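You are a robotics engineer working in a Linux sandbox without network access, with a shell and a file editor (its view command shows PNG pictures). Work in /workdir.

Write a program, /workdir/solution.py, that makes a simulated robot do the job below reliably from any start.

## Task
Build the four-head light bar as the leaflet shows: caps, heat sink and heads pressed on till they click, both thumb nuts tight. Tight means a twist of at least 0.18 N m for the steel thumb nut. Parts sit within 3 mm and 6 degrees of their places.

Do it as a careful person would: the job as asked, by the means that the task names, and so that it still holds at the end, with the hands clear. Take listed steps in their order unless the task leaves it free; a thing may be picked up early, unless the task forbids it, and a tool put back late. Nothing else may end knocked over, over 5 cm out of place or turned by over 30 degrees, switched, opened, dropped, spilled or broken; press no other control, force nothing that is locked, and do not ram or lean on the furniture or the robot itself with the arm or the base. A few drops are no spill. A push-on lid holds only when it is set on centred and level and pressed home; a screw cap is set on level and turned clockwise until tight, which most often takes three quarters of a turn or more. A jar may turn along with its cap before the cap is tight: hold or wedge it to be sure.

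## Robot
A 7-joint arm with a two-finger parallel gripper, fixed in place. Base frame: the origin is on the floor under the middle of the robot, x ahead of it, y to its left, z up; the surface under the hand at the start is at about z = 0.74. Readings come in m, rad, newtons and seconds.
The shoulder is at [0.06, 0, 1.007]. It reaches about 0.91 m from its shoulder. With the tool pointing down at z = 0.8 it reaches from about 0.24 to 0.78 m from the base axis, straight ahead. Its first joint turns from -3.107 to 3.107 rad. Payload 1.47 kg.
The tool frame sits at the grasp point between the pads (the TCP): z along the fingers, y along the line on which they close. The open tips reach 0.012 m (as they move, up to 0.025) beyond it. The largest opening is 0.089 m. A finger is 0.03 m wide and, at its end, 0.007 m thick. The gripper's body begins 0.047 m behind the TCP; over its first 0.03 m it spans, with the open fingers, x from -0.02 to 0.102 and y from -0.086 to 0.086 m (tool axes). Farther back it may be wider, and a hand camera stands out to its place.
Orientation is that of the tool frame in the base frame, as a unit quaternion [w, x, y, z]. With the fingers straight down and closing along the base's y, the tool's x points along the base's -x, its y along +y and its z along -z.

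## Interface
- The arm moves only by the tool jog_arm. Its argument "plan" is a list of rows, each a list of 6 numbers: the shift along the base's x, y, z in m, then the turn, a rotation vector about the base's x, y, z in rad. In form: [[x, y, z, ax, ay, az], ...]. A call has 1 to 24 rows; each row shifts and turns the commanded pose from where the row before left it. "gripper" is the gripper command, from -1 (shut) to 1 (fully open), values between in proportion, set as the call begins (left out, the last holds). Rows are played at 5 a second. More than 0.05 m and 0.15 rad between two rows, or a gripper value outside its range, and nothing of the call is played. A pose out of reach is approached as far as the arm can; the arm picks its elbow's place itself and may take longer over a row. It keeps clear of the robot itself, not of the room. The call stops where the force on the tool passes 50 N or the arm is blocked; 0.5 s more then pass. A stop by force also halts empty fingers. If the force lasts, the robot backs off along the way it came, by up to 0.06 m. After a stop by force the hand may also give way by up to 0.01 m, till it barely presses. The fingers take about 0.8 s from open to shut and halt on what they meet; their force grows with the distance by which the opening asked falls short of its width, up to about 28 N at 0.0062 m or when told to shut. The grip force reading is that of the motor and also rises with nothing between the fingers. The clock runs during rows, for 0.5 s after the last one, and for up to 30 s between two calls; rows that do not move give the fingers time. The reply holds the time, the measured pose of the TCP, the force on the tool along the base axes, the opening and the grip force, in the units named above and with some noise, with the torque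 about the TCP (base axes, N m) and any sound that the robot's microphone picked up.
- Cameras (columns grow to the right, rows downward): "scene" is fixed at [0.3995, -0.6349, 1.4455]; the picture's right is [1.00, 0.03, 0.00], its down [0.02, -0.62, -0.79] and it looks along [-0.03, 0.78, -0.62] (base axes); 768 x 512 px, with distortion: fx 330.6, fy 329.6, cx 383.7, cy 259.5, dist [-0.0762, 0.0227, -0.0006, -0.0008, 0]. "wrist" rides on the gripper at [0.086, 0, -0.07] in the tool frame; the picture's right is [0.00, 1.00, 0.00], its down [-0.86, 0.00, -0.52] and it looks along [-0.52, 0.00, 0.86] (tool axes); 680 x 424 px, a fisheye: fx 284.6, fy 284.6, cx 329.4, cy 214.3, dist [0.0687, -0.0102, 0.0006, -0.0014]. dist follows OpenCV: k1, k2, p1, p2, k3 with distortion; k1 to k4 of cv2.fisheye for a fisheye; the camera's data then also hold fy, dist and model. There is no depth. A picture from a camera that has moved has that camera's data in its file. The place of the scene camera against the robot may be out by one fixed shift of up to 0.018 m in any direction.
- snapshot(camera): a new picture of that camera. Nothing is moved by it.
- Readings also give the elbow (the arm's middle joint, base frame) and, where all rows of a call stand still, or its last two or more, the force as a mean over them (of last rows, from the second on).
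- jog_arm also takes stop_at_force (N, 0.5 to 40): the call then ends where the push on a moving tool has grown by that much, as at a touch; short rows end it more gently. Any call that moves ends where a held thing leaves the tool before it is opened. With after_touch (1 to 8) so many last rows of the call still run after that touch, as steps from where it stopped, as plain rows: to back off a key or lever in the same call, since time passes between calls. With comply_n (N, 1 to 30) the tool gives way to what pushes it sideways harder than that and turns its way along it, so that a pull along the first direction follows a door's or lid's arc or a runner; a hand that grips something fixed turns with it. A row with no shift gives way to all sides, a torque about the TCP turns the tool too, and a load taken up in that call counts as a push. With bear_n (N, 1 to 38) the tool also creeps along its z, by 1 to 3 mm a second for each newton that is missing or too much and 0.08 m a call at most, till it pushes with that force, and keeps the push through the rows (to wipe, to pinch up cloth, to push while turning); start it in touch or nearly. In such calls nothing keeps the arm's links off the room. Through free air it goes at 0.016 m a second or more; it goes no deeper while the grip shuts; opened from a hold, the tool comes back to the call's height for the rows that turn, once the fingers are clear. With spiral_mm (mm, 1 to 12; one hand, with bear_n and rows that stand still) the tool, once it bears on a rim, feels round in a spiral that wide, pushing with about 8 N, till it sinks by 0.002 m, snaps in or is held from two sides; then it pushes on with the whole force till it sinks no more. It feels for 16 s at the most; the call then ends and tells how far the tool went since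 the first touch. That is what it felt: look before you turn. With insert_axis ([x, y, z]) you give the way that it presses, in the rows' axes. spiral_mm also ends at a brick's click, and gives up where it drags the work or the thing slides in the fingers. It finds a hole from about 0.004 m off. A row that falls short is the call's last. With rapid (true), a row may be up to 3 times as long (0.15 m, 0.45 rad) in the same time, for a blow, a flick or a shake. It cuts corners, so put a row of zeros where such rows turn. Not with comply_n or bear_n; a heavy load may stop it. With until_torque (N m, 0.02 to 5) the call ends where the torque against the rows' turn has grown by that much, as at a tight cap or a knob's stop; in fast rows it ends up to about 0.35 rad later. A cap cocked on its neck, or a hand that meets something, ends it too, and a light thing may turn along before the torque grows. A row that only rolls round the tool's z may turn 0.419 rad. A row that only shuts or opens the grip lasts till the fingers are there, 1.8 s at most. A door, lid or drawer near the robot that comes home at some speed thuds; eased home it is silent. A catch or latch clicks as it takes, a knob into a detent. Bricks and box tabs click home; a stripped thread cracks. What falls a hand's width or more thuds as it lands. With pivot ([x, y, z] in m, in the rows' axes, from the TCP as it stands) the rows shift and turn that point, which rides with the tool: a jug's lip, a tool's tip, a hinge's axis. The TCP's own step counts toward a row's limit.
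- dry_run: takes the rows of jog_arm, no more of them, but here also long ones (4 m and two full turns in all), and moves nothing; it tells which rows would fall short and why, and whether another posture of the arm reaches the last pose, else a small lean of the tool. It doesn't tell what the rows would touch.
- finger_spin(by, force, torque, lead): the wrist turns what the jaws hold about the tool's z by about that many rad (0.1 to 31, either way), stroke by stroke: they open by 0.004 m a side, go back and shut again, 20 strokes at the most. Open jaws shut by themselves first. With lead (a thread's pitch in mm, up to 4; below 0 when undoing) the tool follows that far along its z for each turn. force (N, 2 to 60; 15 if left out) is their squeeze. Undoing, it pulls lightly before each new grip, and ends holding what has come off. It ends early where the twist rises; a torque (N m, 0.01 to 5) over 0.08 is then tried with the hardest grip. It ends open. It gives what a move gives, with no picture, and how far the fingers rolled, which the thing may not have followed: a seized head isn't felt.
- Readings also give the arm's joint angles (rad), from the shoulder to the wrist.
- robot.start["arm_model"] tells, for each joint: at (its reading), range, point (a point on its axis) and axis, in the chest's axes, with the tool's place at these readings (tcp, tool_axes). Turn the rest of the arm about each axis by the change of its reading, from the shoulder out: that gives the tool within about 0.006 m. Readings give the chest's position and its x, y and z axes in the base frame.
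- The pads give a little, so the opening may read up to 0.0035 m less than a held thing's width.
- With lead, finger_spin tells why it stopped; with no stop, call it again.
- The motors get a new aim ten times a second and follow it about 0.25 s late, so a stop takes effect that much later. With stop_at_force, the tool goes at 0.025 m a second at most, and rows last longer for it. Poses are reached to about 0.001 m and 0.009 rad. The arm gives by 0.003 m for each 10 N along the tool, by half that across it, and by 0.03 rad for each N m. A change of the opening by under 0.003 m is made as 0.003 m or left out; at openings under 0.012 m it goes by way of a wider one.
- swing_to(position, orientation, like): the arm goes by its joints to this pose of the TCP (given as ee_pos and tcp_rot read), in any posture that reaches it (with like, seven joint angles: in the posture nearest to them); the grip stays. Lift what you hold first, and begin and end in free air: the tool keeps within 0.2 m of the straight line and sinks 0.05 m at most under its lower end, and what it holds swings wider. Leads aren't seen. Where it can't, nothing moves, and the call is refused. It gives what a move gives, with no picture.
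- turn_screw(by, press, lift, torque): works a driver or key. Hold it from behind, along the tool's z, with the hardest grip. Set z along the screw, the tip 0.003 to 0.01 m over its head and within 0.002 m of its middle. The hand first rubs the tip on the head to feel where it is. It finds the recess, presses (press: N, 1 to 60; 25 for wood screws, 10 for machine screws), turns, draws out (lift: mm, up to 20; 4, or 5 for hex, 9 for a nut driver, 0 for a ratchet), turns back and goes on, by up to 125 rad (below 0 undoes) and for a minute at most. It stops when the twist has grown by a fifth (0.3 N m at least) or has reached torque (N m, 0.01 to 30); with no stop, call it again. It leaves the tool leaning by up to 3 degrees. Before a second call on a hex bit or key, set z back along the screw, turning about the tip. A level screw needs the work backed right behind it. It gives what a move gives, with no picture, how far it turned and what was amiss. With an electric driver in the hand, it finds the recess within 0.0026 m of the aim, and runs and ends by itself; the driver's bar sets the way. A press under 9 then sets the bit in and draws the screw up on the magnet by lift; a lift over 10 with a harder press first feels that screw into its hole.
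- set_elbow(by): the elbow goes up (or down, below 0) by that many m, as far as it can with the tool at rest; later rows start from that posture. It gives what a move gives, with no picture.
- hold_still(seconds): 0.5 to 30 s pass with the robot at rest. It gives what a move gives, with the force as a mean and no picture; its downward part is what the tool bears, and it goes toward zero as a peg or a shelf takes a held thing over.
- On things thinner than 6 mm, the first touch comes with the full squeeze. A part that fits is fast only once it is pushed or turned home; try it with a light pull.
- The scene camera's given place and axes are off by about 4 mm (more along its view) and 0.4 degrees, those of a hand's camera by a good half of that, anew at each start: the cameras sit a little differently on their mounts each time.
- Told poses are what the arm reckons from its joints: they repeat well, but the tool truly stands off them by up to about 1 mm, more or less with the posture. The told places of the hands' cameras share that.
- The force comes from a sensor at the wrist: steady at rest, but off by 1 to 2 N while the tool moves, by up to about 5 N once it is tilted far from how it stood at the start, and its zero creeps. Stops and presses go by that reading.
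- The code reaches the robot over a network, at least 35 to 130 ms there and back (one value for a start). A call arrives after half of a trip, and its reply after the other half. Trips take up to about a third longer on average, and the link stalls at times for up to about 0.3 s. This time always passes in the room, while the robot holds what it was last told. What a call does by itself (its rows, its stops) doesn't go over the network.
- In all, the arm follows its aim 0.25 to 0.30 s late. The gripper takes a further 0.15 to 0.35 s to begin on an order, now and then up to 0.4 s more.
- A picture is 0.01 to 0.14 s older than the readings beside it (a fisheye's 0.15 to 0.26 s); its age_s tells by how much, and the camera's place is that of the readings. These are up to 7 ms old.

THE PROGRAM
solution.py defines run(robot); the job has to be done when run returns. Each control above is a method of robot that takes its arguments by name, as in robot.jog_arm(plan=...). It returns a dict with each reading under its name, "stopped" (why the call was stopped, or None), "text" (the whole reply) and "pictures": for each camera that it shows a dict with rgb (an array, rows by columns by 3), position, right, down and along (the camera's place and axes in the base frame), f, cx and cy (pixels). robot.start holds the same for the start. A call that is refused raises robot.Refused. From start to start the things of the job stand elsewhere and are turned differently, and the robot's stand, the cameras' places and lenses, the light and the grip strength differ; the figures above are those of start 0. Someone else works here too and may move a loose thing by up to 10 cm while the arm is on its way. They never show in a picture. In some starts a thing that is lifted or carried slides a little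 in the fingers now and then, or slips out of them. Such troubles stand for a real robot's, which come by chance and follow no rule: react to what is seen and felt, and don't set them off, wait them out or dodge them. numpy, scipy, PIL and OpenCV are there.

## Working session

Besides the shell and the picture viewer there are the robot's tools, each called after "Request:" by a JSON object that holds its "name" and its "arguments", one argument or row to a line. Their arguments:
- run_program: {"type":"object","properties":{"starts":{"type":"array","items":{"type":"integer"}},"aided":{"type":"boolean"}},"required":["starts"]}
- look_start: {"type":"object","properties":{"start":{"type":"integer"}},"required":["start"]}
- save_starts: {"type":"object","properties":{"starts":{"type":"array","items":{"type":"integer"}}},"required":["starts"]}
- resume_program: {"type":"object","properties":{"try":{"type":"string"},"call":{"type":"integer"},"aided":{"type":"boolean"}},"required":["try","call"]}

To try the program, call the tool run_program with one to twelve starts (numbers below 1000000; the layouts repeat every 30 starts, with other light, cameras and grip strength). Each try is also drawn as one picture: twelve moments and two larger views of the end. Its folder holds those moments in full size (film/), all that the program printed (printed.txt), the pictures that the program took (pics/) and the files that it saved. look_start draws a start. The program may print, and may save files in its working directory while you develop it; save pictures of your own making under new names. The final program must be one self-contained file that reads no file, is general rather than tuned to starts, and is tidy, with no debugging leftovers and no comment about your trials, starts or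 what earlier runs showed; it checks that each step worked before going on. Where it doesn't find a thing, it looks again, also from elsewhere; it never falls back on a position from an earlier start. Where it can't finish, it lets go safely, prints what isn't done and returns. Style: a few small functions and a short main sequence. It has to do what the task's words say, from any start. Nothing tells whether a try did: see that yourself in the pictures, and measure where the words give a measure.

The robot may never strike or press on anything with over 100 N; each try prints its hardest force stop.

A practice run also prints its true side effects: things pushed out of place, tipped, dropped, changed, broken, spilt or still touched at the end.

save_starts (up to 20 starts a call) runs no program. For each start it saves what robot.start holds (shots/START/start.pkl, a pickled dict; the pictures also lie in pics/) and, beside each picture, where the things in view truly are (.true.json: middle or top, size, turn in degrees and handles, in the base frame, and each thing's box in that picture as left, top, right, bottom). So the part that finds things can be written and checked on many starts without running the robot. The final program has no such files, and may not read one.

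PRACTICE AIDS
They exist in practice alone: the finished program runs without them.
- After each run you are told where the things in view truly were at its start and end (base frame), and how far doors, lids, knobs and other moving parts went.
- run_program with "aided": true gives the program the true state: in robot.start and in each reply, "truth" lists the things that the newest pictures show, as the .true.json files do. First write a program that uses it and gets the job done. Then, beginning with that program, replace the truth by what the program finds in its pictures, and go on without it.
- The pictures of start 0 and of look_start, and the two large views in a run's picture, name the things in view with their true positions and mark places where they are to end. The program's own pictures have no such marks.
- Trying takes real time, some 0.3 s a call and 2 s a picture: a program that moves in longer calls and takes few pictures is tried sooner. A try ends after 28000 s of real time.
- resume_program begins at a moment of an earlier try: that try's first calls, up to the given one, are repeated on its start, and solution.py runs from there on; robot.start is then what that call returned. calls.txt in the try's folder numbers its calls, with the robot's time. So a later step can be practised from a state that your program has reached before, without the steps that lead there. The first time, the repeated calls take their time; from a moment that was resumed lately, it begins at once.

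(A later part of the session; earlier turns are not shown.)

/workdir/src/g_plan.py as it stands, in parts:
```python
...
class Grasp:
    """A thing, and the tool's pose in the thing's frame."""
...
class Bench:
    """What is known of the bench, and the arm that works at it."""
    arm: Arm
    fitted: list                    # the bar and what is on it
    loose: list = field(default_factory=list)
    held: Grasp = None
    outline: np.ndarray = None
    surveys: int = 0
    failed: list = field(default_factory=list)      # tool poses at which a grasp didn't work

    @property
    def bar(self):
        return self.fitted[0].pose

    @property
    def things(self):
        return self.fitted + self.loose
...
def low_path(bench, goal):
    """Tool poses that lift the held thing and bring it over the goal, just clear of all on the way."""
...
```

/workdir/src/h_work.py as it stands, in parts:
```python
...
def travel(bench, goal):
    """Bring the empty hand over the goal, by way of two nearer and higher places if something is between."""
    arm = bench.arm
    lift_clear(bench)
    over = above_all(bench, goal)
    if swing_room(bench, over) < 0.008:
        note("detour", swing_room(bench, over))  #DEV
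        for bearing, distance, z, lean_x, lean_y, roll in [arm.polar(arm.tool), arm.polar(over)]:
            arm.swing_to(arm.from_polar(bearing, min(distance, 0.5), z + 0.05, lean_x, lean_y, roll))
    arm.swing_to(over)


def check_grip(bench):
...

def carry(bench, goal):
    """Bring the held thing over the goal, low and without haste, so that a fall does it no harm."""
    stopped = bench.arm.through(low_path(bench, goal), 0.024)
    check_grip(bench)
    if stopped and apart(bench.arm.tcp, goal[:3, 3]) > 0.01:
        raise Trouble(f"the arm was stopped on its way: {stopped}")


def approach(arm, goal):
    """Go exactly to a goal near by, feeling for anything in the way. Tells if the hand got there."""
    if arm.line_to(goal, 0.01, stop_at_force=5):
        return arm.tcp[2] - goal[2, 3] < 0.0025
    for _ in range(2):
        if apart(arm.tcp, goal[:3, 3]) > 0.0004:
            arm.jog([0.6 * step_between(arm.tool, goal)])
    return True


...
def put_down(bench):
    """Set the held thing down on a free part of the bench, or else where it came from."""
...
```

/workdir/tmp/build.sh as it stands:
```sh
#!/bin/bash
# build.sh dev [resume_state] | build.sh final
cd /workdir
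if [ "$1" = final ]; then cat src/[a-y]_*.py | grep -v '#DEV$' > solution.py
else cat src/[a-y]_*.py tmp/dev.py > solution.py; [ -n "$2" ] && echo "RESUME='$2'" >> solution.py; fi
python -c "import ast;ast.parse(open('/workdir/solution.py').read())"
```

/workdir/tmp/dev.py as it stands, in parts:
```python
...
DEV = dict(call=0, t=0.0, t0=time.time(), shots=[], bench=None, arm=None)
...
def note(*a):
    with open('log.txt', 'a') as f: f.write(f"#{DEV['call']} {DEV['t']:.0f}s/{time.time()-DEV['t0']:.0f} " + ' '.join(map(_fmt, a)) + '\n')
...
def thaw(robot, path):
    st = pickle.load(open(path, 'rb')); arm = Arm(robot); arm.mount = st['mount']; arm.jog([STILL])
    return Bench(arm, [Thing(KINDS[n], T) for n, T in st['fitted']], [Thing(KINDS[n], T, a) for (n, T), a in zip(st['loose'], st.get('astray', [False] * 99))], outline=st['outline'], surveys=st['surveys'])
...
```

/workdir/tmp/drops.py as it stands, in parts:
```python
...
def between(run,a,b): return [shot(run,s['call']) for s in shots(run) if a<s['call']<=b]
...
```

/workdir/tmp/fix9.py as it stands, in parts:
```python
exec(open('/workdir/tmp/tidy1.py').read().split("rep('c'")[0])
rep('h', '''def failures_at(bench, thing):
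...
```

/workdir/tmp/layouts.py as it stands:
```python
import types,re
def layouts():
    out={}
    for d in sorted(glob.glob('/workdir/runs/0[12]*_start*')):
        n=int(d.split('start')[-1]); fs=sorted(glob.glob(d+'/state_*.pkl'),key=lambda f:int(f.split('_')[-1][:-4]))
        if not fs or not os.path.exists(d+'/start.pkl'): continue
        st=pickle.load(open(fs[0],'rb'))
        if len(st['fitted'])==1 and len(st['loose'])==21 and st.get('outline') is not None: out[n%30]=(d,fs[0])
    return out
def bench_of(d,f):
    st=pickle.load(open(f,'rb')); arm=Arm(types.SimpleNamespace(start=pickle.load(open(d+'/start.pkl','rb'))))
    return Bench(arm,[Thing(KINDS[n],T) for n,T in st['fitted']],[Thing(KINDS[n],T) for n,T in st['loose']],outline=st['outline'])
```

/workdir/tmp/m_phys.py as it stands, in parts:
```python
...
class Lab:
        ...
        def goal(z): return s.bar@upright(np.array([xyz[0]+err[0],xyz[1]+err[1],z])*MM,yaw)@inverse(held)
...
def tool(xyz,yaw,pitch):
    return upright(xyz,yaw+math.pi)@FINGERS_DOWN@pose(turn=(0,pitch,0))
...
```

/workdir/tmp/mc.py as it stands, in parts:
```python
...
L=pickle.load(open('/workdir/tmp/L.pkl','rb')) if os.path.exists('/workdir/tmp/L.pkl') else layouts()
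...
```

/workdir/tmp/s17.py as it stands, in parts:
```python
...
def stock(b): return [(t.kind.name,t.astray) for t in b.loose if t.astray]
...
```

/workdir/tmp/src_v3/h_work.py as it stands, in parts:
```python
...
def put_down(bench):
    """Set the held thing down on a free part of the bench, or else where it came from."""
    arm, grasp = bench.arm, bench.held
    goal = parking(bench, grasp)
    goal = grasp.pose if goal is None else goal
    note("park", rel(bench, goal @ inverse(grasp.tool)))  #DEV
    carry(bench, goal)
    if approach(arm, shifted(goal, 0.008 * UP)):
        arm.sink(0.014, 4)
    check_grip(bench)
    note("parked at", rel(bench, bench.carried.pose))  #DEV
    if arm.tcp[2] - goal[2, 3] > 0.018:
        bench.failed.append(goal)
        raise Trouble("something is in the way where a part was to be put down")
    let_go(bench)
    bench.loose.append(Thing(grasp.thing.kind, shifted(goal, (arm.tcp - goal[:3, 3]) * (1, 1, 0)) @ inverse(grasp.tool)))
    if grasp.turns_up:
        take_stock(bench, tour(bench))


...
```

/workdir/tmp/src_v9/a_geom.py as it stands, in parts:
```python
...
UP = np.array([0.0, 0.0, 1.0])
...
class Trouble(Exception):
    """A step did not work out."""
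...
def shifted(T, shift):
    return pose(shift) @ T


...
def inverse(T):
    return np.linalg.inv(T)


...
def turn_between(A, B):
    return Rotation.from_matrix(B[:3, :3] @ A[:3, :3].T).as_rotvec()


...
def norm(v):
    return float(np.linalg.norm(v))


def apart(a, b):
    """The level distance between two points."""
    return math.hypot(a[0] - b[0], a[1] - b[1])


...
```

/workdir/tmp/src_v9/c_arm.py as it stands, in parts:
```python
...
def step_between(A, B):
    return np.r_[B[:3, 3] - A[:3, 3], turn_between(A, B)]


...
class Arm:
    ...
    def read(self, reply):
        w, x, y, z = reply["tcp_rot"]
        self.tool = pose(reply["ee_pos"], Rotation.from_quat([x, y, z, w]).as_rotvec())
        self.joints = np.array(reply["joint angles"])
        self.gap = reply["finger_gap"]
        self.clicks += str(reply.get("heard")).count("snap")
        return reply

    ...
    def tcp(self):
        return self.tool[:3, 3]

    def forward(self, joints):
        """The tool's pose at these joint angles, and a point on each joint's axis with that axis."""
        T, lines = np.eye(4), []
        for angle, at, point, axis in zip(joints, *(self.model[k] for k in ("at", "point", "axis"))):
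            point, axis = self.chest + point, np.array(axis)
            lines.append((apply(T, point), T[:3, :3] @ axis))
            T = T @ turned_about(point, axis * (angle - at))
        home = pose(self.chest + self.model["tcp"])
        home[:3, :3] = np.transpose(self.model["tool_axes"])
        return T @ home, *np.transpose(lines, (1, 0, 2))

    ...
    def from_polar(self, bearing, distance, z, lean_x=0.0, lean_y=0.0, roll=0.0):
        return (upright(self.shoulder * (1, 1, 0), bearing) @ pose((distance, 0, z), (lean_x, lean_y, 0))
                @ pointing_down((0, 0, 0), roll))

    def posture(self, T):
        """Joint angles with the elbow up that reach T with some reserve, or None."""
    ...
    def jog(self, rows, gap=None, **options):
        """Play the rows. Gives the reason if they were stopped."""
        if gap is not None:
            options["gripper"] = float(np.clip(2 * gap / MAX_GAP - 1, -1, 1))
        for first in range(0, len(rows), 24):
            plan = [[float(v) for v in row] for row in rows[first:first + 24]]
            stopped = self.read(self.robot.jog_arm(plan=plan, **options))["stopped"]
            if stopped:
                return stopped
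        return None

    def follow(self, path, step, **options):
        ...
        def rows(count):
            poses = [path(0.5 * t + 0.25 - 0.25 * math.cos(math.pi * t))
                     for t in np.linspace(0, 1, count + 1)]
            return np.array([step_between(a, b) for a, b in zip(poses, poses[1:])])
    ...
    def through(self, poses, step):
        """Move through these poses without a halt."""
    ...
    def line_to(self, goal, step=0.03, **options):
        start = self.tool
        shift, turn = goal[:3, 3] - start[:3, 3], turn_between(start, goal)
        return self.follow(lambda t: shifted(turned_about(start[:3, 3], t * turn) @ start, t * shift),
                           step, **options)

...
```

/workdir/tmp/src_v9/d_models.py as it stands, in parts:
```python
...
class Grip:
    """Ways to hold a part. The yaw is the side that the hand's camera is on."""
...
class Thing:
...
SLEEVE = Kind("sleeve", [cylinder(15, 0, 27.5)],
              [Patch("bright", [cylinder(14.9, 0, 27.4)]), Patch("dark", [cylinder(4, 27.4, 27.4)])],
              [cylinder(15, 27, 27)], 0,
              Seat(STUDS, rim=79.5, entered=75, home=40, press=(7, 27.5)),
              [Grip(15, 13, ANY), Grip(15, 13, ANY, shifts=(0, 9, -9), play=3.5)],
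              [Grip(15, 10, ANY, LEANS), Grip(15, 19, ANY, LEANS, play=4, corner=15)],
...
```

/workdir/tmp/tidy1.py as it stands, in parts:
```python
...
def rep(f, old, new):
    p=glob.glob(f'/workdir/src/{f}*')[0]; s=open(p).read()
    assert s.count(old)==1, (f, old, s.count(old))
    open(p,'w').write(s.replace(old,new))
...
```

```bash
cd /workdir && cp tmp/solution_027.py solution.py; ls -d runs/028*; cat runs/028*/printed.txt | cut -c1-1500
```

```text
runs/028_start326
time_s: 479.7
ee_pos: [0.055, 0.4814, 0.794]
tcp_rot: [-0.253, 0.956, -0.083, 0.124]
force: [-0.9, 0.8, 0.0]
moment: [-0.1, -0.11, -0.1]
finger_gap: 0.014
grasp_force: 27.9
joint angles: [2.505, 0.387, -0.97, 2.433, -1.223, 0.002, 3.046]
elbow: [-0.025, 0.117, 1.267]
out of reach, approached as far as the arm can: row 13 (row 13: the arm would meet the robot's body; short by 0.007 m and 0.07 rad)
joints allow a turn about the tool's z of: [0.0, -6.283]
chest position: [-0.0003, -0.0, 1.0069]
chest axes: [[1.0, 0.0001, 0.0], [-0.0001, 1.0, 0.0], [0.0, 0.0, 1.0]]
{'stopped': None, 'time_s': 479.7, 'ee_pos': [0.055, 0.4814, 0.794], 'tcp_rot': [-0.253, 0.956, -0.083, 0.124], 'force': [-0.9, 0.8, 0.0], 'moment': [-0.1, -0.11, -0.1], 'finger_gap': 0.014, 'grasp_force': 27.9, 'joint angles': [2.505, 0.387, -0.97, 2.433, -1.223, 0.002, 3.046], 'elbow': [-0.025, 0.117, 1.267], 'out of reach, approached as far as the arm can': "row 13 (row 13: the arm would meet the robot's body; short by 0.007 m and 0.07 rad)", "joints allow a turn about the tool's z of": [0.0, -6.283], 'chest position': [-0.0003, -0.0, 1.0069], 'chest axes': [[1.0, 0.0001, 0.0], [-0.0001, 1.0, 0.0], [0.0, 0.0, 1.0]], 'arm_model': {'at': [1.18386, -0.29234, -0.58556, 2.01114, -0.1672, 1.37968, -2.49146], 'range': [[-3.05433, 3.05433],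 [-2.02458, 2.05949], [-3.05433, 3.05433], [-0.05236, 3.15905], [-3.05433, 3.05433], [-1.65806, 3.10669], [-3.05433, 3.05433]], 'point': [[0.06, 0.0, 0.0], [0.06, 0.0, 0.0], [0.0281, -0.0782, 0.2806], [0.0708, -0.0503, 0.2932], [0.3578, 0.1518, 0.3029], [0.3578, 0.1518, 0.3029], [0.4185, 0.1974, 0.2058]], 'axis': [[0.0, 0.0, 1.0], [-0.9261, 0.3774, 0.0], [-0.1087, -0.2668, 0.9576], [-0.5721, 0.8046, 0.1592], [0.7818, 0.5936, -0.1909], [-0.6054, 0.7959, -0.0042], [0.0018, -0.0039, -1.0]], 'slides': [False, False, False, False, False, False, False], 'tcp': [0.4187, 0.1968, 0.056], 'tool_axes': [[-1.0, -0.0002, -0.0018], [-0.0002, 1.0, -0.0039], [0.0018, -0.0039, -1.0]]}}
[0, 0, 0.05, 0, 0, 0] {'stopped': None, 'text': 'every row is in reach', 'every row is in reach': ''}
[0, 0, -0.02, 0, 0, 0] {'stopped': None, 'text': "would fall short: row 1 (row 1: the arm would meet the robot's body; short by 0.02 m and 0.0 rad; another posture of the arm reaches the last pose)", 'would fall short': "row 1 (row 1: the arm would meet the robot's body; short by 0.02 m and 0.0 rad; another posture of the arm reaches the last pose)"}
[0.05, 0, 0, 0, 0, 0] {'stopped': None, 'text': "would fall short: row 1 (row 1: the arm would meet the robot's body; short by 0.047 m and 0.0 rad; another posture of the arm reaches the last pose)", 'would fall short': "row 1 (row 1: the arm would meet the robot's body; short by 0.047 m and 0.0 rad; another posture of the arm reaches the last pose)"}
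[-0.05, 0, 0, 0, 0, 0] {'stopped': None, 'text': "would fall short: row 1 (row 1: the arm would meet the robot's body; short by 0.012 m and 0.0 rad; another posture of the arm reaches the last pose)", 'would fall short': "row 1 (row 1: the arm would meet the robot's body; short by 0.012 m and 0.0 rad; another posture of the arm reaches the last pose)"}
[0, 0.05, 0, 0, 0, 0] {'stopped': None, 'text': "would fall short: row 1 (row 1: the arm would meet the robot's body; short by 0.047 m and 0.0 rad; another posture of the arm reaches the last pose)", 'would fall short': "row 1 (row 1: the arm would meet the robot's body; short by 0.047 m and 0.0 rad; another posture of the arm reaches the last pose)"}
[0, -0.05, 0, 0, 0, 0] {'stopped': None, 'text': "would fall short: row 1 (row 1: the arm would meet the robot's body; short by 0.036 m and 0.0 rad; another posture of the arm reaches the last pose)", 'would fall short': "row 1 (row 1: the arm would meet the robot's body; short by 0.036 m and 0.0 rad; another posture of the arm reaches the last pose)"}
[0, 0, 0, 0.3, 0, 0] {'stopped': None, 'text': "would fall short: row 1 (row 1: the arm would meet the robot's body; short by 0.0 m and 0.314 rad; another posture of the arm reaches the last pose)", 'would fall short': "row 1 (row 1: the arm would meet the robot's body; short by 0.0 m and 0.314 rad; another posture of the arm reaches the last pose)"}
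[0, 0, 0, -0.3, 0, 0] {'stopped': None, 'text': 'every row is in reach', 'every row is in reach': ''}
[0, 0, 0, 0, 0, 0.3] {'stopped': None, 'text': "would fall short: row 1 (row 1: the arm would meet the robot's body; short by 0.0 m and 0.297 rad; another posture of the arm reaches the last pose)", 'would fall short': "row 1 (row 1: the arm would meet the robot's body; short by 0.0 m and 0.297 rad; another posture of the arm reaches the last pose)"}
[0, 0, 0, 0, 0, -0.3] {'stopped': None, 'text': 'every row is in reach', 'every row is in reach': ''}
```

```bash
cd /workdir && export OMP_NUM_THREADS=1 OPENBLAS_NUM_THREADS=1 && grep -h "out of reach" runs/02[2-6]*/calls.log | sed 's/.*out of reach/out of reach/' | cut -c1-200 | sort | uniq -c | sort -rn | head -12
cp -r src tmp/src_v10 && cat > tmp/fix10.py <<'EOF'
exec(open('/workdir/tmp/tidy1.py').read().split("rep('c'")[0])
rep('c', '''        """Play the rows. Gives the reason if they were stopped."""
''', '''        """Play the rows, as far as they are in reach. Gives the reason if they were stopped."""
''')
rep('c', '''            stopped = self.read(self.robot.jog_arm(plan=plan, **options))["stopped"]
            if stopped:
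                return stopped
        return None
''', '''            try:
                reply = self.read(self.robot.jog_arm(plan=plan, **options))
            except self.robot.Refused as refusal:
                raise Trouble(f"a move was refused: {refusal}") from refusal
            if reply["stopped"] or "out of reach" in reply["text"]:
                return reply["stopped"]
        return None
''')
rep('c', '''    def forward(self, joints):
''', '''    def is_at(self, goal):
        return norm(self.tcp - goal[:3, 3]) < 0.01 and norm(turn_between(self.tool, goal)) < 0.06

    def forward(self, joints):
''')
rep('h', '''    """Bring the empty hand over the goal, by way of two nearer and higher places if something is between."""''',
 '''    """Swing the hand over the goal, by way of two nearer and higher places if something is between."""''')
rep('h', '''    """Bring the held thing over the goal, low and without haste, so that a fall does it no harm."""
    stopped = bench.arm.through(low_path(bench, goal), 0.024)
    check_grip(bench)
    if stopped and apart(bench.arm.tcp, goal[:3, 3]) > 0.01:
        raise Trouble(f"the arm was stopped on its way: {stopped}")
''', '''    """Bring the held thing over the goal, low and without haste, so that a fall does it no harm.

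    Where the joints can't follow that way, the rest of it is swung."""
    arm, path = bench.arm, low_path(bench, goal)
    stopped = arm.through(path, 0.024)
    check_grip(bench)
    if stopped and apart(arm.tcp, goal[:3, 3]) > 0.01:
        raise Trouble(f"the arm was stopped on its way: {stopped}")
    if not arm.is_at(path[-1]):
        note("fell short", step_between(arm.tool, path[-1]))  #DEV
        travel(bench, goal)
        arm.line_to(path[-1], 0.024)
        check_grip(bench)
''')
rep('h', '''        return arm.tcp[2] - goal[2, 3] < 0.0025
''', '''        return arm.tcp[2] - goal[2, 3] < 0.0025
    if not arm.is_at(goal):
        raise Trouble("a place is out of reach")
''')
rep('h', '''    carry(bench, goal)
    approach(arm, shifted(goal, 0.008 * UP))
''', '''    bench.failed.append(goal)
    carry(bench, goal)
    approach(arm, shifted(goal, 0.008 * UP))
    bench.failed.pop()
''')
rep('g', '''# tool poses at which a grasp didn't work''', '''# tool poses at which a step didn't work''')
EOF
python tmp/fix10.py && bash tmp/build.sh dev && cat > tmp/mk26.py <<'EOF'
import sys; sys.argv=['','']
exec(open('/workdir/tmp/mc.py').read())
b=bench_of(*L[26])
st=dict(fitted=[(t.kind.name,t.pose) for t in b.fitted], loose=[(t.kind.name,t.pose) for t in b.loose], outline=b.outline, mount=np.eye(4), surveys=1)
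pickle.dump(st,open('/workdir/tmp/st26.pkl','wb')); print([(n,T[:3,3].round(3).tolist()) for n,T in st['fitted']+st['loose']][:6])
EOF
python tmp/mk26.py; sed -n '60,100p' tmp/dev.py
```

```text
      3 out of reach, approached as far as the arm can': 'row 1 (row 1: joint 5 at its end (1 is at the shoulder); short by 0.006 m and 0.035 rad)'}
      1 out of reach, approached as far as the arm can': 'row 6 (row 6: joint 5 at its end (1 is at the shoulder); short by 0.007 m and 0.087 rad)'}
[('bar', [0.379, 0.378, 0.74]), ('cover', [0.509, 0.478, 0.74]), ('peg strip', [0.231, 0.378, 0.74]), ('leaflet', [0.569, 0.574, 0.74]), ('motor', [0.138, 0.787, 0.74]), ('thumb nut', [0.121, 0.426, 0.74])]
            return r
        return call
_arm_init = Arm.__init__
def _init(self, robot):
    DEV['arm'] = self; _arm_init(self, robot)
Arm.__init__ = _init
_run = run
def run(robot):
    global prepare
    if globals().get('RESUME'):
        DEV['call'] = int(RESUME.split('_')[-1][:-4]); prepare = lambda r: thaw(r, RESUME)
    try: _run(Spy(robot))
    except Exception:
        note(traceback.format_exc()); raise
    note('END')
```

```bash
cd /workdir && export OMP_NUM_THREADS=1 OPENBLAS_NUM_THREADS=1 && python - <<'EOF' >> solution.py
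import pickle,base64
print("ST=%r" % base64.b64encode(open('/workdir/tmp/st26.pkl','rb').read()))
print('''
def run(robot):
    import base64
    open("st.pkl","wb").write(base64.b64decode(ST))
    robot = Spy(robot)
    bench = thaw(robot, "st.pkl"); arm = bench.arm; DEV['bench'] = bench
    old = min((t for t in bench.loose if t.kind is SLEEVE), key=lambda t: apart(t.middle, (0.061, 0.469)))
    bench.loose.remove(old)
    axis = arm.tool[:3, :3] @ np.array([math.cos(0.7), 0, math.sin(0.7)])
    T = np.eye(4); T[:3, :3] = np.c_[np.cross(arm.tool[:3, 1], axis), arm.tool[:3, 1], axis]
    T[:3, 3] = np.array([0.05, 0.494, 0.774]) - 0.014 * axis
    thing = Thing(SLEEVE, T, astray=True)
    bench.held = Grasp(thing, Grip(15), inverse(T) @ arm.tool, 0.5)
    goal = arm.from_polar(1.5, 0.52, 0.79, 0.0, -0.7, -0.5)
    print("posture", arm.posture(goal))
    try:
        carry(bench, goal)
        print("carried", step_between(arm.tool, goal), arm.joints)
        put_down(bench)
        print("put down", stock(bench))
    except Trouble as t:
        print("trouble", t)
''')
EOF
python - <<'EOF'
import re,glob,numpy as np
errs=[]
for f in glob.glob('/workdir/runs/024_*/calls.log'):
    prev=None
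    for l in open(f):
        m=re.match(r'#\d+ \S+ (\w+) (\d+) (\[.*?\]) (\{.*?\}) -> (\[.*?\]|None)',l)
        if not m or m[5]=='None': continue
        p=np.array(eval(m[5]))
        if m[1]=='jog_arm' and m[4]=='{}' and int(m[2])>3 and prev is not None: errs.append(np.linalg.norm(prev+eval(m[3])[:3]-p))
        prev=p
print(len(errs),np.percentile(errs,[50,90,99,100]))
EOF
```

```text
384 [0.0007     0.00132588 0.09252568 0.31467397]
```

Request:
{"name": "resume_program", "arguments": {
  "try": "027_start326",
  "call": 239
}}

```text
start 326: the program crashed; ended at 480 s after 0 calls; force stops 0; side effects: lb spacer0 is still touched; picture: runs/029_start326/film.png
truly, at the start (base frame, m): white spacer sleeve middle [0.061, 0.469, 0.754], turned 163.0 degrees; white spacer sleeve middle [0.135, 0.342, 0.754], turned 5.0 degrees; white spacer sleeve middle [0.306, 0.278, 0.754], turned 19.0 degrees; white spacer sleeve middle [0.189, 0.576, 0.754], turned 15.0 degrees; tilt motor middle [0.277, 0.718, 0.757], turned 4.0 degrees; tilt motor middle [0.137, 0.787, 0.757], turned 144.0 degrees; small control board middle [0.06, 0.577, 0.746], turned -15.0 degrees; long bar cover middle [0.508, 0.478, 0.776], turned -45.0 degrees; blue stud cap middle [0.535, -0.001, 0.747], turned 12.0 degrees; blue stud cap middle [0.249, 0.298, 0.747], turned 38.0 degrees; blue stud cap middle [0.696, 0.075, 0.747], turned 10.0 degrees; blue stud cap middle [0.634, 0.091, 0.747], turned -21.0 degrees; heat sink middle [0.472, 0.096, 0.749], turned -124.0 degrees; steel thumb nut middle [0.432, 0.145, 0.747], turned 176.0 degrees; steel thumb nut middle [0.12, 0.425, 0.747], turned -59.0 degrees; pixel head middle [0.689, 0.17, 0.765], turned -11.0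 degrees
truly, at the end (base frame, m): white spacer sleeve middle [0.049, 0.494, 0.774], turned -89.0 degrees; white spacer sleeve middle [0.135, 0.342, 0.754], turned 5.0 degrees; white spacer sleeve middle [0.306, 0.278, 0.754], turned 19.0 degrees; white spacer sleeve middle [0.189, 0.576, 0.754], turned 15.0 degrees; tilt motor middle [0.277, 0.718, 0.757], turned 4.0 degrees; tilt motor middle [0.137, 0.787, 0.757], turned 144.0 degrees; small control board middle [0.06, 0.577, 0.746], turned -15.0 degrees; long bar cover middle [0.508, 0.478, 0.776], turned -45.0 degrees; blue stud cap middle [0.535, -0.001, 0.747], turned 12.0 degrees; blue stud cap middle [0.249, 0.298, 0.747], turned 38.0 degrees; blue stud cap middle [0.696, 0.075, 0.747], turned 10.0 degrees; blue stud cap middle [0.634, 0.091, 0.747], turned -21.0 degrees; heat sink middle [0.472, 0.096, 0.749], turned -124.0 degrees; steel thumb nut middle [0.432, 0.145, 0.747], turned 176.0 degrees; steel thumb nut middle [0.12, 0.425, 0.747], turned -59.0 degrees; pixel head middle [0.689, 0.17, 0.765], turned -11.0 degrees
Traceback (most recent call last):
  File "solution.py", line 2108, in run
    bench = thaw(robot, "st.pkl"); arm = bench.arm; DEV['bench'] = bench
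  File "solution.py", line 2063, in thaw
    st = pickle.load(open(path, 'rb')); arm = Arm(robot); arm.mount = st['mount']; arm.jog([STILL])
                                              ~~~^^^^^^^
  File "solution.py", line 2091, in _init
    DEV['arm'] = self; _arm_init(self, robot)
                       ~~~~~~~~~^^^^^^^^^^^^^
  File "solution.py", line 339, in __init__
    self.camera = inverse(self.tool) @ self.view(robot.start).told
                                       ~~~~~~~~~^^^^^^^^^^^^^
  File "solution.py", line 478, in view
    return View(reply["pictures"]["wrist"], self.mount, [apply(self.tool, s) for s in hand])
                ~~~~~~~~~~~~~~~~~^^^^^^^^^
KeyError: 'wrist'
```

```bash
cd /workdir && bash tmp/build.sh final; cat runs/029*/log.txt | cut -c1-300; cut -c1-330 runs/029*/calls.log | head -24
```

```text
cat: 'runs/029*/log.txt': No such file or directory
cut: 'runs/029*/calls.log': No such file or directory
```

```bash
cd /workdir && export OMP_NUM_THREADS=1 OPENBLAS_NUM_THREADS=1 && cp runs/029_start326/solution.py solution.py && sed -i 's/^    robot = Spy(robot)$/    robot.start["pictures"] = robot.snapshot(camera="wrist")["pictures"]; robot = Spy(robot)/' solution.py && tail -22 solution.py | cut -c1-120 | head -8
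python - <<'EOF'
import re,glob,numpy as np
for f in glob.glob('/workdir/runs/024_*/calls.log'):
    prev=None
    for l in open(f):
        m=re.match(r'#\d+ \S+ (\w+) (\d+) (\[.*?\]) (\{.*?\}) -> (\[.*?\]|None)',l)
        if not m or m[5]=='None': continue
        p=np.array(eval(m[5]))
        if m[1]=='jog_arm' and m[4]=='{}' and int(m[2])>3 and prev is not None and np.linalg.norm(prev+eval(m[3])[:3]-p)>0.004: print(f[14:26], prev, l[:420])
        prev=p
EOF
```

```text
def run(robot):
    import base64
    open("st.pkl","wb").write(base64.b64decode(ST))
    robot.start["pictures"] = robot.snapshot(camera="wrist")["pictures"]; robot = Spy(robot)
    bench = thaw(robot, "st.pkl"); arm = bench.arm; DEV['bench'] = bench
    old = min((t for t in bench.loose if t.kind is SLEEVE), key=lambda t: apart(t.middle, (0.061, 0.469)))
    bench.loose.remove(old)
    axis = arm.tool[:3, :3] @ np.array([math.cos(0.7), 0, math.sin(0.7)])
024_start240 [0.5848 0.3052 0.8808] #612 1384.4 jog_arm 4 [0.0, 0.0, 0.0425, 0.0, 0.0, 0.0] {} -> [0.5848, 0.3047, 0.912] F[0.3, 0.0, -0.1] M[0.02, 0.04, -0.01] g0.058 J[0.223, 0.541, 0.393, 1.503, -0.218, 1.143, 0.658]  {}

024_start259 [ 0.4979 -0.107   0.7684] #265 471.8 jog_arm 24 [0.1109, 0.21, 0.104, 0.0101, 0.0038, 2.5334] {} -> [0.4919, -0.0197, 0.7921] F[0.0, -0.3, 0.6] M[0.04, -0.02, 0.0] g0.0 J[0.08, 0.192, -0.122, 2.377, 0.033, 0.579, 1.677] stopped in row 10: the held thing left the tool {}

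024_start259 [ 5.822e-01 -1.000e-04  8.360e-01] #598 1084.6 jog_arm 22 [-0.1075, 0.2801, -0.0385, -0.0119, 0.0189, 0.584] {} -> [0.4399, 0.1631, 0.8065] F[0.1, -0.4, 0.7] M[0.05, 0.01, 0.0] g0.0 J[0.232, 0.098, 0.173, 2.45, -0.038, 0.588, 0.023] stopped in row 15: the held thing left the tool {}

024_start259 [0.5856 0.0524 0.8804] #793 1748.8 jog_arm 4 [0.0, 0.0, 0.0423, 0.0, 0.0, 0.0] {} -> [0.5848, 0.0518, 0.912] F[-0.5, -0.5, 0.4] M[0.07, -0.05, 0.01] g0.058 J[-0.195, 0.255, 0.319, 1.899, -0.094, 1.002, 0.166]  {}

024_start259 [0.5849 0.1558 0.8807] #845 1840.7 jog_arm 4 [0.0, 0.0, 0.042, 0.0, 0.0, 0.0] {} -> [0.5847, 0.1551, 0.9123] F[-0.1, -0.2, 0.5] M[0.02, -0.02, 0.0] g0.058 J[-0.04, 0.326, 0.37, 1.806, -0.138, 1.035, 0.38]  {}

024_start258 [ 0.6277 -0.0672  0.7693] #357 746.3 jog_arm 24 [-0.2826, 0.2871, 0.04, -0.0, 0.0, 0.6296] {} -> [0.4695, 0.0824, 0.7961] F[0.4, 0.1, 0.2] M[0.0, 0.06, 0.01] g0.0 J[0.101, 0.138, 0.098, 2.438, -0.037, 0.565, -0.002] stopped in row 14: the held thing left the tool {}

024_start254 [0.546  0.3199 0.7791] #119 198.3 jog_arm 24 [-0.125, -0.2584, 0.04, 0.0012, 0.0018, -0.996] {} -> [0.4197, 0.1377, 0.8195] F[0.2, 0.0, 0.3] M[0.01, 0.03, 0.01] g0.0 J[0.464, -0.017, -0.098, 2.543, -0.005, 0.614, -0.515] stopped in row 20: the held thing left the tool {}

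024_start245 [0.6349 0.1512 0.882 ] #557 1249.6 jog_arm 4 [0.0, 0.0, 0.0414, 0.0, 0.0, 0.0] {} -> [0.6343, 0.1509, 0.9126] F[1.5, -0.9, -0.1] M[0.12, 0.21, -0.02] g0.058 J[0.033, 0.476, 0.278, 1.578, -0.141, 1.107, 0.342]  {}

024_start245 [0.6353 0.255  0.8811] #608 1334.2 jog_arm 4 [0.0, 0.0, 0.0423, 0.0, 0.0, 0.0] {} -> [0.6348, 0.256, 0.9125] F[1.4, -0.5, 0.3] M[0.08, 0.17, 0.0] g0.058 J[0.222, 0.609, 0.276, 1.375, -0.169, 1.178, 0.511]  {}

024_start256 [0.4118 0.4995 0.7856] #160 290.8 jog_arm 24 [-0.0335, -0.3813, 0.04, -0.0007, 0.0014, 0.2067] {} -> [0.3504, 0.4311, 0.8073] F[-0.1, 0.1, 0.2] M[-0.03, -0.01, 0.01] g0.0244 J[0.909, 0.384, 0.072, 2.035, -0.047, 0.723, 0.993] stopped in row 7: the held thing left the tool {}

024_start256 [0.3467 0.3218 0.768 ] #231 419.6 jog_arm 14 [0.1007, -0.1683, 0.104, -0.0, 0.002, -0.7771] {} -> [0.3981, 0.1791, 0.8527] F[-0.4, 0.4, 0.1] M[-0.07, -0.03, 0.02] g0.0 J[0.599, -0.108, -0.112, 2.522, -0.016, 0.724, 0.298] stopped in row 11: the held thing left the tool {}

024_start251 [0.8175 0.374  0.7882] #121 197.2 jog_arm 24 [-0.3269, 0.0104, 0.0736, 0.003, -0.0008, 0.4336] {} -> [0.5503, 0.3521, 0.9153] F[-0.1, -1.1, 1.1] M[0.06, 0.01, 0.07] g0.0 J[0.632, 0.23, -0.068, 2.239, -0.442, -0.028, 0.456] stopped in row 21: the held thing left the tool {}

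024_start255 [0.5848 0.2523 0.8813] #672 1529.1 jog_arm 4 [0.0, 0.0, 0.0417, 0.0, 0.0, 0.0] {} -> [0.5848, 0.2531, 0.9117] F[0.3, 0.3, -0.1] M[-0.08, 0.06, 0.0] g0.0579 J[0.197, 0.442, 0.304, 1.637, -0.143, 1.086, 0.538]  {}

024_start255 [0.5856 0.3563 0.8806] #724 1622.6 jog_arm 4 [0.0, 0.0, 0.0424, 0.0, 0.0, 0.0] {} -> [0.586, 0.3573, 0.9115] F[0.3, -0.1, 0.4] M[0.01, 0.07, 0.0] g0.0579 J[0.347, 0.672, 0.372, 1.29, -0.244, 1.244, 0.731]  {}
```

Request:
{"name": "resume_program", "arguments": {
  "try": "027_start326",
  "call": 239
}}

```text
start 326: the program ran to its end; ended at 511 s after 25 calls; force stops 0; side effects: none; picture: runs/030_start326/film.png
truly, at the start (base frame, m): white spacer sleeve middle [0.061, 0.469, 0.754], turned 163.0 degrees; white spacer sleeve middle [0.135, 0.342, 0.754], turned 5.0 degrees; white spacer sleeve middle [0.306, 0.278, 0.754], turned 19.0 degrees; white spacer sleeve middle [0.189, 0.576, 0.754], turned 15.0 degrees; tilt motor middle [0.277, 0.718, 0.757], turned 4.0 degrees; tilt motor middle [0.137, 0.787, 0.757], turned 144.0 degrees; small control board middle [0.06, 0.577, 0.746], turned -15.0 degrees; long bar cover middle [0.508, 0.478, 0.776], turned -45.0 degrees; blue stud cap middle [0.535, -0.001, 0.747], turned 12.0 degrees; blue stud cap middle [0.249, 0.298, 0.747], turned 38.0 degrees; blue stud cap middle [0.696, 0.075, 0.747], turned 10.0 degrees; blue stud cap middle [0.634, 0.091, 0.747], turned -21.0 degrees; heat sink middle [0.472, 0.096, 0.749], turned -124.0 degrees; steel thumb nut middle [0.432, 0.145, 0.747], turned 176.0 degrees; steel thumb nut middle [0.12, 0.425, 0.747], turned -59.0 degrees; pixel head middle [0.689, 0.17, 0.765], turned -11.0 degrees
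truly, at the end (base frame, m): white spacer sleeve middle [-0.037, 0.647, 0.747], turned 9.0 degrees; white spacer sleeve middle [0.135, 0.342, 0.754], turned 5.0 degrees; white spacer sleeve middle [0.306, 0.278, 0.754], turned 19.0 degrees; white spacer sleeve middle [0.189, 0.576, 0.754], turned 15.0 degrees; tilt motor middle [0.277, 0.718, 0.757], turned 4.0 degrees; tilt motor middle [0.137, 0.787, 0.757], turned 144.0 degrees; small control board middle [0.06, 0.577, 0.746], turned -15.0 degrees; long bar cover middle [0.508, 0.478, 0.776], turned -45.0 degrees; blue stud cap middle [0.535, -0.001, 0.747], turned 12.0 degrees; blue stud cap middle [0.249, 0.298, 0.747], turned 38.0 degrees; blue stud cap middle [0.696, 0.075, 0.747], turned 10.0 degrees; blue stud cap middle [0.634, 0.091, 0.747], turned -21.0 degrees; heat sink middle [0.472, 0.096, 0.749], turned -124.0 degrees; steel thumb nut middle [0.432, 0.145, 0.747], turned 176.0 degrees; steel thumb nut middle [0.12, 0.425, 0.747], turned -59.0 degrees; pixel head middle [0.689, 0.17, 0.765], turned -11.0 degrees
posture [ 1.50023042  0.41583327  0.          2.54989568  0.00053879 -0.52416633  0.49965136]
carried [ 0.00048334 -0.00090261 -0.004       0.00242072 -0.00051974 -0.00357715] [ 1.63   0.408 -0.164  2.546 -0.136 -0.51   0.642]
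put down cover [21, 162] ; peg strip [-105, -105] ; leaflet [-9, 373] ; motor [-459, 118] ; thumb nut [-216, -149] ; thumb nut [203, -127] ; motor [-312, 168] ; sleeve [20, -122] ; heat sink [265, -133] ; head [499, 21] ; sleeve [-274, 6] ; head [445, 209] ; cap [-35, -148] ; head [367, 73] ; cap [379, -157] ; head [355, 161] ; cap [383, -22] ; cap [439, 10] ; board [-366, -84] ; sleeve [-146, -198] ; sleeve* [-485, -102]
```

```bash
cd /workdir && bash tmp/build.sh final; cat runs/030*/log.txt | cut -c1-300; cut -c1-330 runs/030*/calls.log | head -24
```

```text
#2 482s/11 fell short [0.04, 0.04, -0.0, 0.01, -0.42, 0.96]
#4 484s/14 REFUSED swing_to it found no way there; nothing moved
#6 489s/21 park [-468.92, -118.14, 7.5, 0.29, 1.57] [1.72, 0.64, 0.77, 0.0, -0.7, 0.0]
#11 497s/30 parked at [-468.74, -117.88, 14.0, -0.14, 1.57]
#14 499s/35 refound False
#24 511s/66 examine sleeve [-480.0, -110.0, 10.0] [(0.63, [-485.0, -102.0, 9.0], 83, True)] 
#1 480.6 jog_arm 1 [0.0, 0.0, 0.0, 0.0, 0.0, 0.0] {} -> [0.0552, 0.4811, 0.7937] F[-1.0, 1.0, 0.0] M[-0.12, -0.12, -0.11] g0.014 J[2.501, 0.386, -0.967, 2.435, -1.223, 0.003, 3.044]  {}
#2 482.3 jog_arm 15 [0.0413, 0.0376, 0.0008, 0.0166, -0.4216, 1.0408] {} -> [0.0594, 0.4827, 0.797] F[-0.7, 0.6, 0.0] M[-0.07, -0.1, -0.08] g0.014 J[2.503, 0.394, -0.998, 2.426, -1.286, -0.037, 3.016]  {'out of reach, approached as far as the arm can': "row 3 (row 3: the arm would meet the robot's body; short by 0.004 m and 0.07
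#3 484.1 jog_arm 6 [0.0, 0.0, 0.1172, 0.0, 0.0, 0.0] {} -> [0.0588, 0.4815, 0.9141] F[-0.7, 0.9, 0.1] M[-0.11, -0.08, -0.08] g0.014 J[2.452, -0.154, -0.833, 2.466, -1.016, 0.464, 2.55]  {}
#5 487.2 jog_arm 10 [0.0377, 0.0372, -0.0025, 0.0256, -0.4, 0.9678] {} -> [0.0963, 0.5188, 0.9119] F[-0.2, 0.3, -0.3] M[0.0, -0.03, -0.02] g0.014 J[2.105, 0.019, -0.709, 2.543, -0.541, -0.138, 0.967]  {}
#6 489.3 jog_arm 7 [0.0002, -0.0001, -0.1174, -0.0037, 0.0025, 0.0059] {} -> [0.096, 0.5196, 0.794] F[-0.1, 0.4, -0.4] M[-0.01, -0.02, -0.02] g0.014 J[1.63, 0.408, -0.164, 2.546, -0.136, -0.51, 0.642]  {}
#7 492.8 jog_arm 12 [-0.1329, 0.1162, -0.0009, 0.0231, -0.3206, 0.6018] {} -> [-0.0361, 0.6355, 0.7928] F[0.1, -0.3, -0.7] M[0.1, 0.02, 0.0] g0.014 J[1.763, 0.63, -0.106, 2.077, -0.305, -0.269, 0.293]  {}
#8 494.0 jog_arm 2 [-0.0008, 0.0003, -0.0135, 0.0065, 0.0027, -0.0071] {'stop_at_force': 5} -> [-0.0372, 0.6352, 0.7796] F[0.3, -0.1, -0.7] M[0.08, 0.04, 0.03] g0.014 J[1.792, 0.67, -0.133, 2.072, -0.279, -0.312, 0.295]  {}
#9 494.8 jog_arm 1 [0.0002, 0.0003, -0.0002, -0.0021, -0.0014, 0.0002] {} -> [-0.037, 0.6354, 0.7796] F[0.4, 0.0, -0.7] M[0.07, 0.05, 0.03] g0.014 J[1.791, 0.67, -0.131, 2.072, -0.279, -0.311, 0.295]  {}
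#10 495.8 jog_arm 1 [0.0001, 0.0002, -0.0002, -0.001, -0.0008, 0.0014] {} -> [-0.036, 0.6358, 0.7783] F[0.5, 0.0, -0.4] M[0.05, 0.05, 0.04] g0.014 J[1.787, 0.674, -0.131, 2.07, -0.281, -0.312, 0.295]  {}
#11 496.9 jog_arm 7 [0.0, 0.0, -0.013, 0.0, 0.0, 0.0] {'stop_at_force': 4} -> [-0.0365, 0.6358, 0.7778] F[0.1, -0.1, -0.3] M[0.07, 0.02, 0.01] g0.014 J[1.789, 0.675, -0.131, 2.068, -0.279, -0.314, 0.293] stopped in row 3: touch {}
#12 497.7 jog_arm 1 [0.0, 0.0, 0.0, 0.0, 0.0, 0.0] {} -> [-0.0365, 0.6358, 0.7778] F[0.3, 0.1, -0.6] M[0.07, 0.06, 0.03] g0.014 J[1.787, 0.675, -0.131, 2.068, -0.279, -0.314, 0.293]  {}
#13 497.7 snapshot 0 [0] {} -> None FNone MNone gNone JNone  {'taken': ''}
#14 499.0 jog_arm 1 [0.0, 0.0, 0.0, 0.0, 0.0, 0.0] {'gripper': -0.48} -> [-0.0365, 0.6358, 0.7778] F[0.1, 0.1, -0.8] M[0.07, 0.03, 0.01] g0.0228 J[1.787, 0.675, -0.131, 2.068, -0.279, -0.314, 0.293]  {}
#15 501.4 jog_arm 6 [0.0, 0.0, 0.1207, 0.0, 0.0, 0.0] {} -> [-0.0368, 0.6354, 0.8982] F[0.4, -0.1, -0.6] M[0.09, 0.06, 0.03] g0.0228 J[1.623, 0.372, 0.058, 2.105, -0.311, -0.038, 0.265]  {}
#16 502.6 swing_to 0 [0] {} -> [-0.1054, 0.5979, 0.8989] F[0.2, -0.3, -0.4] M[0.07, 0.05, 0.01] g0.0228 J[1.85, 0.319, -0.009, 2.03, 0.003, 0.321, -0.002]  {}
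#17 504.4 jog_arm 1 [0.0, 0.0, 0.0, 0.0, 0.0, 0.0] {'gripper': 1.0} -> [-0.1059, 0.5975, 0.8987] F[0.4, 0.0, -0.6] M[0.06, 0.08, 0.03] g0.0888 J[1.85, 0.319, -0.007, 2.03, 0.002, 0.321, 0.0]  {}
#18 504.4 snapshot 0 [0] {} -> None FNone MNone gNone JNone  {'taken': ''}
#19 505.9 swing_to 0 [0] {} -> [0.0435, 0.592, 0.8986] F[-0.3, 0.1, -0.1] M[0.01, -0.02, -0.02] g0.0888 J[1.602, 0.246, -0.003, 2.114, -0.003, 0.344, 0.003]  {}
#20 506.7 jog_arm 1 [0.0, 0.0, 0.0, 0.0, 0.0, 0.0] {'gripper': 1.0} -> [0.0439, 0.592, 0.8985] F[0.0, 0.2, -0.3] M[0.0, 0.01, 0.0] g0.0888 J[1.602, 0.246, -0.003, 2.114, -0.003, 0.344, 0.002]  {}
#21 506.7 snapshot 0 [0] {} -> None FNone MNone gNone JNone  {'taken': ''}
#22 509.8 swing_to 0 [0] {} -> [0.0405, 0.5938, 0.8945] F[-0.1, -0.2, 0.0] M[0.04, 0.0, 0.01] g0.0888 J[1.538, 0.48, 0.079, 1.609, -0.038, 1.052, -1.916]  {}
#23 510.6 jog_arm 1 [0.0, 0.0, 0.0, 0.0, 0.0, 0.0] {'gripper': 1.0} -> [0.0406, 0.5938, 0.8944] F[-0.1, -0.1, 0.1] M[0.03, -0.01, 0.0] g0.0888 J[1.538, 0.48, 0.079, 1.609, -0.038, 1.051, -1.915]  {}
#24 510.6 snapshot 0 [0] {} -> None FNone MNone gNone JNone  {'taken': ''}
```

```bash
cd /workdir && bash tmp/build.sh final && awk 'length>110 {print NR": "$0}' solution.py; python tmp/unused.py; python -c "import solution"; grep -c "DEV\|note(\|Spy\|pickle" solution.py; diff tmp/solution_027.py solution.py; cp solution.py tmp/solution_031.py
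```

```text
never loaded: ['_', '__init__', '__post_init__']
undefined: ['refusal', 'trouble']
0
352a353,355
>     def is_at(self, goal):
>         return norm(self.tcp - goal[:3, 3]) < 0.01 and norm(turn_between(self.tool, goal)) < 0.06
> 
403c406
<         """Play the rows. Gives the reason if they were stopped."""
---
>         """Play the rows, as far as they are in reach. Gives the reason if they were stopped."""
408,410c411,416
<             stopped = self.read(self.robot.jog_arm(plan=plan, **options))["stopped"]
<             if stopped:
<                 return stopped
---
>             try:
>                 reply = self.read(self.robot.jog_arm(plan=plan, **options))
>             except self.robot.Refused as refusal:
>                 raise Trouble(f"a move was refused: {refusal}") from refusal
>             if reply["stopped"] or "out of reach" in reply["text"]:
>                 return reply["stopped"]
1169c1175
<     failed: list = field(default_factory=list)      # tool poses at which a grasp didn't work
---
>     failed: list = field(default_factory=list)      # tool poses at which a step didn't work
1522c1528
<     """Bring the empty hand over the goal, by way of two nearer and higher places if something is between."""
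---
>     """Swing the hand over the goal, by way of two nearer and higher places if something is between."""
1541,1542c1547,1551
<     """Bring the held thing over the goal, low and without haste, so that a fall does it no harm."""
<     stopped = bench.arm.through(low_path(bench, goal), 0.024)
---
>     """Bring the held thing over the goal, low and without haste, so that a fall does it no harm.
> 
>     Where the joints can't follow that way, the rest of it is swung."""
>     arm, path = bench.arm, low_path(bench, goal)
>     stopped = arm.through(path, 0.024)
1544c1553
<     if stopped and apart(bench.arm.tcp, goal[:3, 3]) > 0.01:
---
>     if stopped and apart(arm.tcp, goal[:3, 3]) > 0.01:
1545a1555,1558
>     if not arm.is_at(path[-1]):
>         travel(bench, goal)
>         arm.line_to(path[-1], 0.024)
>         check_grip(bench)
1551a1565,1566
>     if not arm.is_at(goal):
>         raise Trouble("a place is out of reach")
1803a1819
>     bench.failed.append(goal)
1805a1822
>     bench.failed.pop()
```

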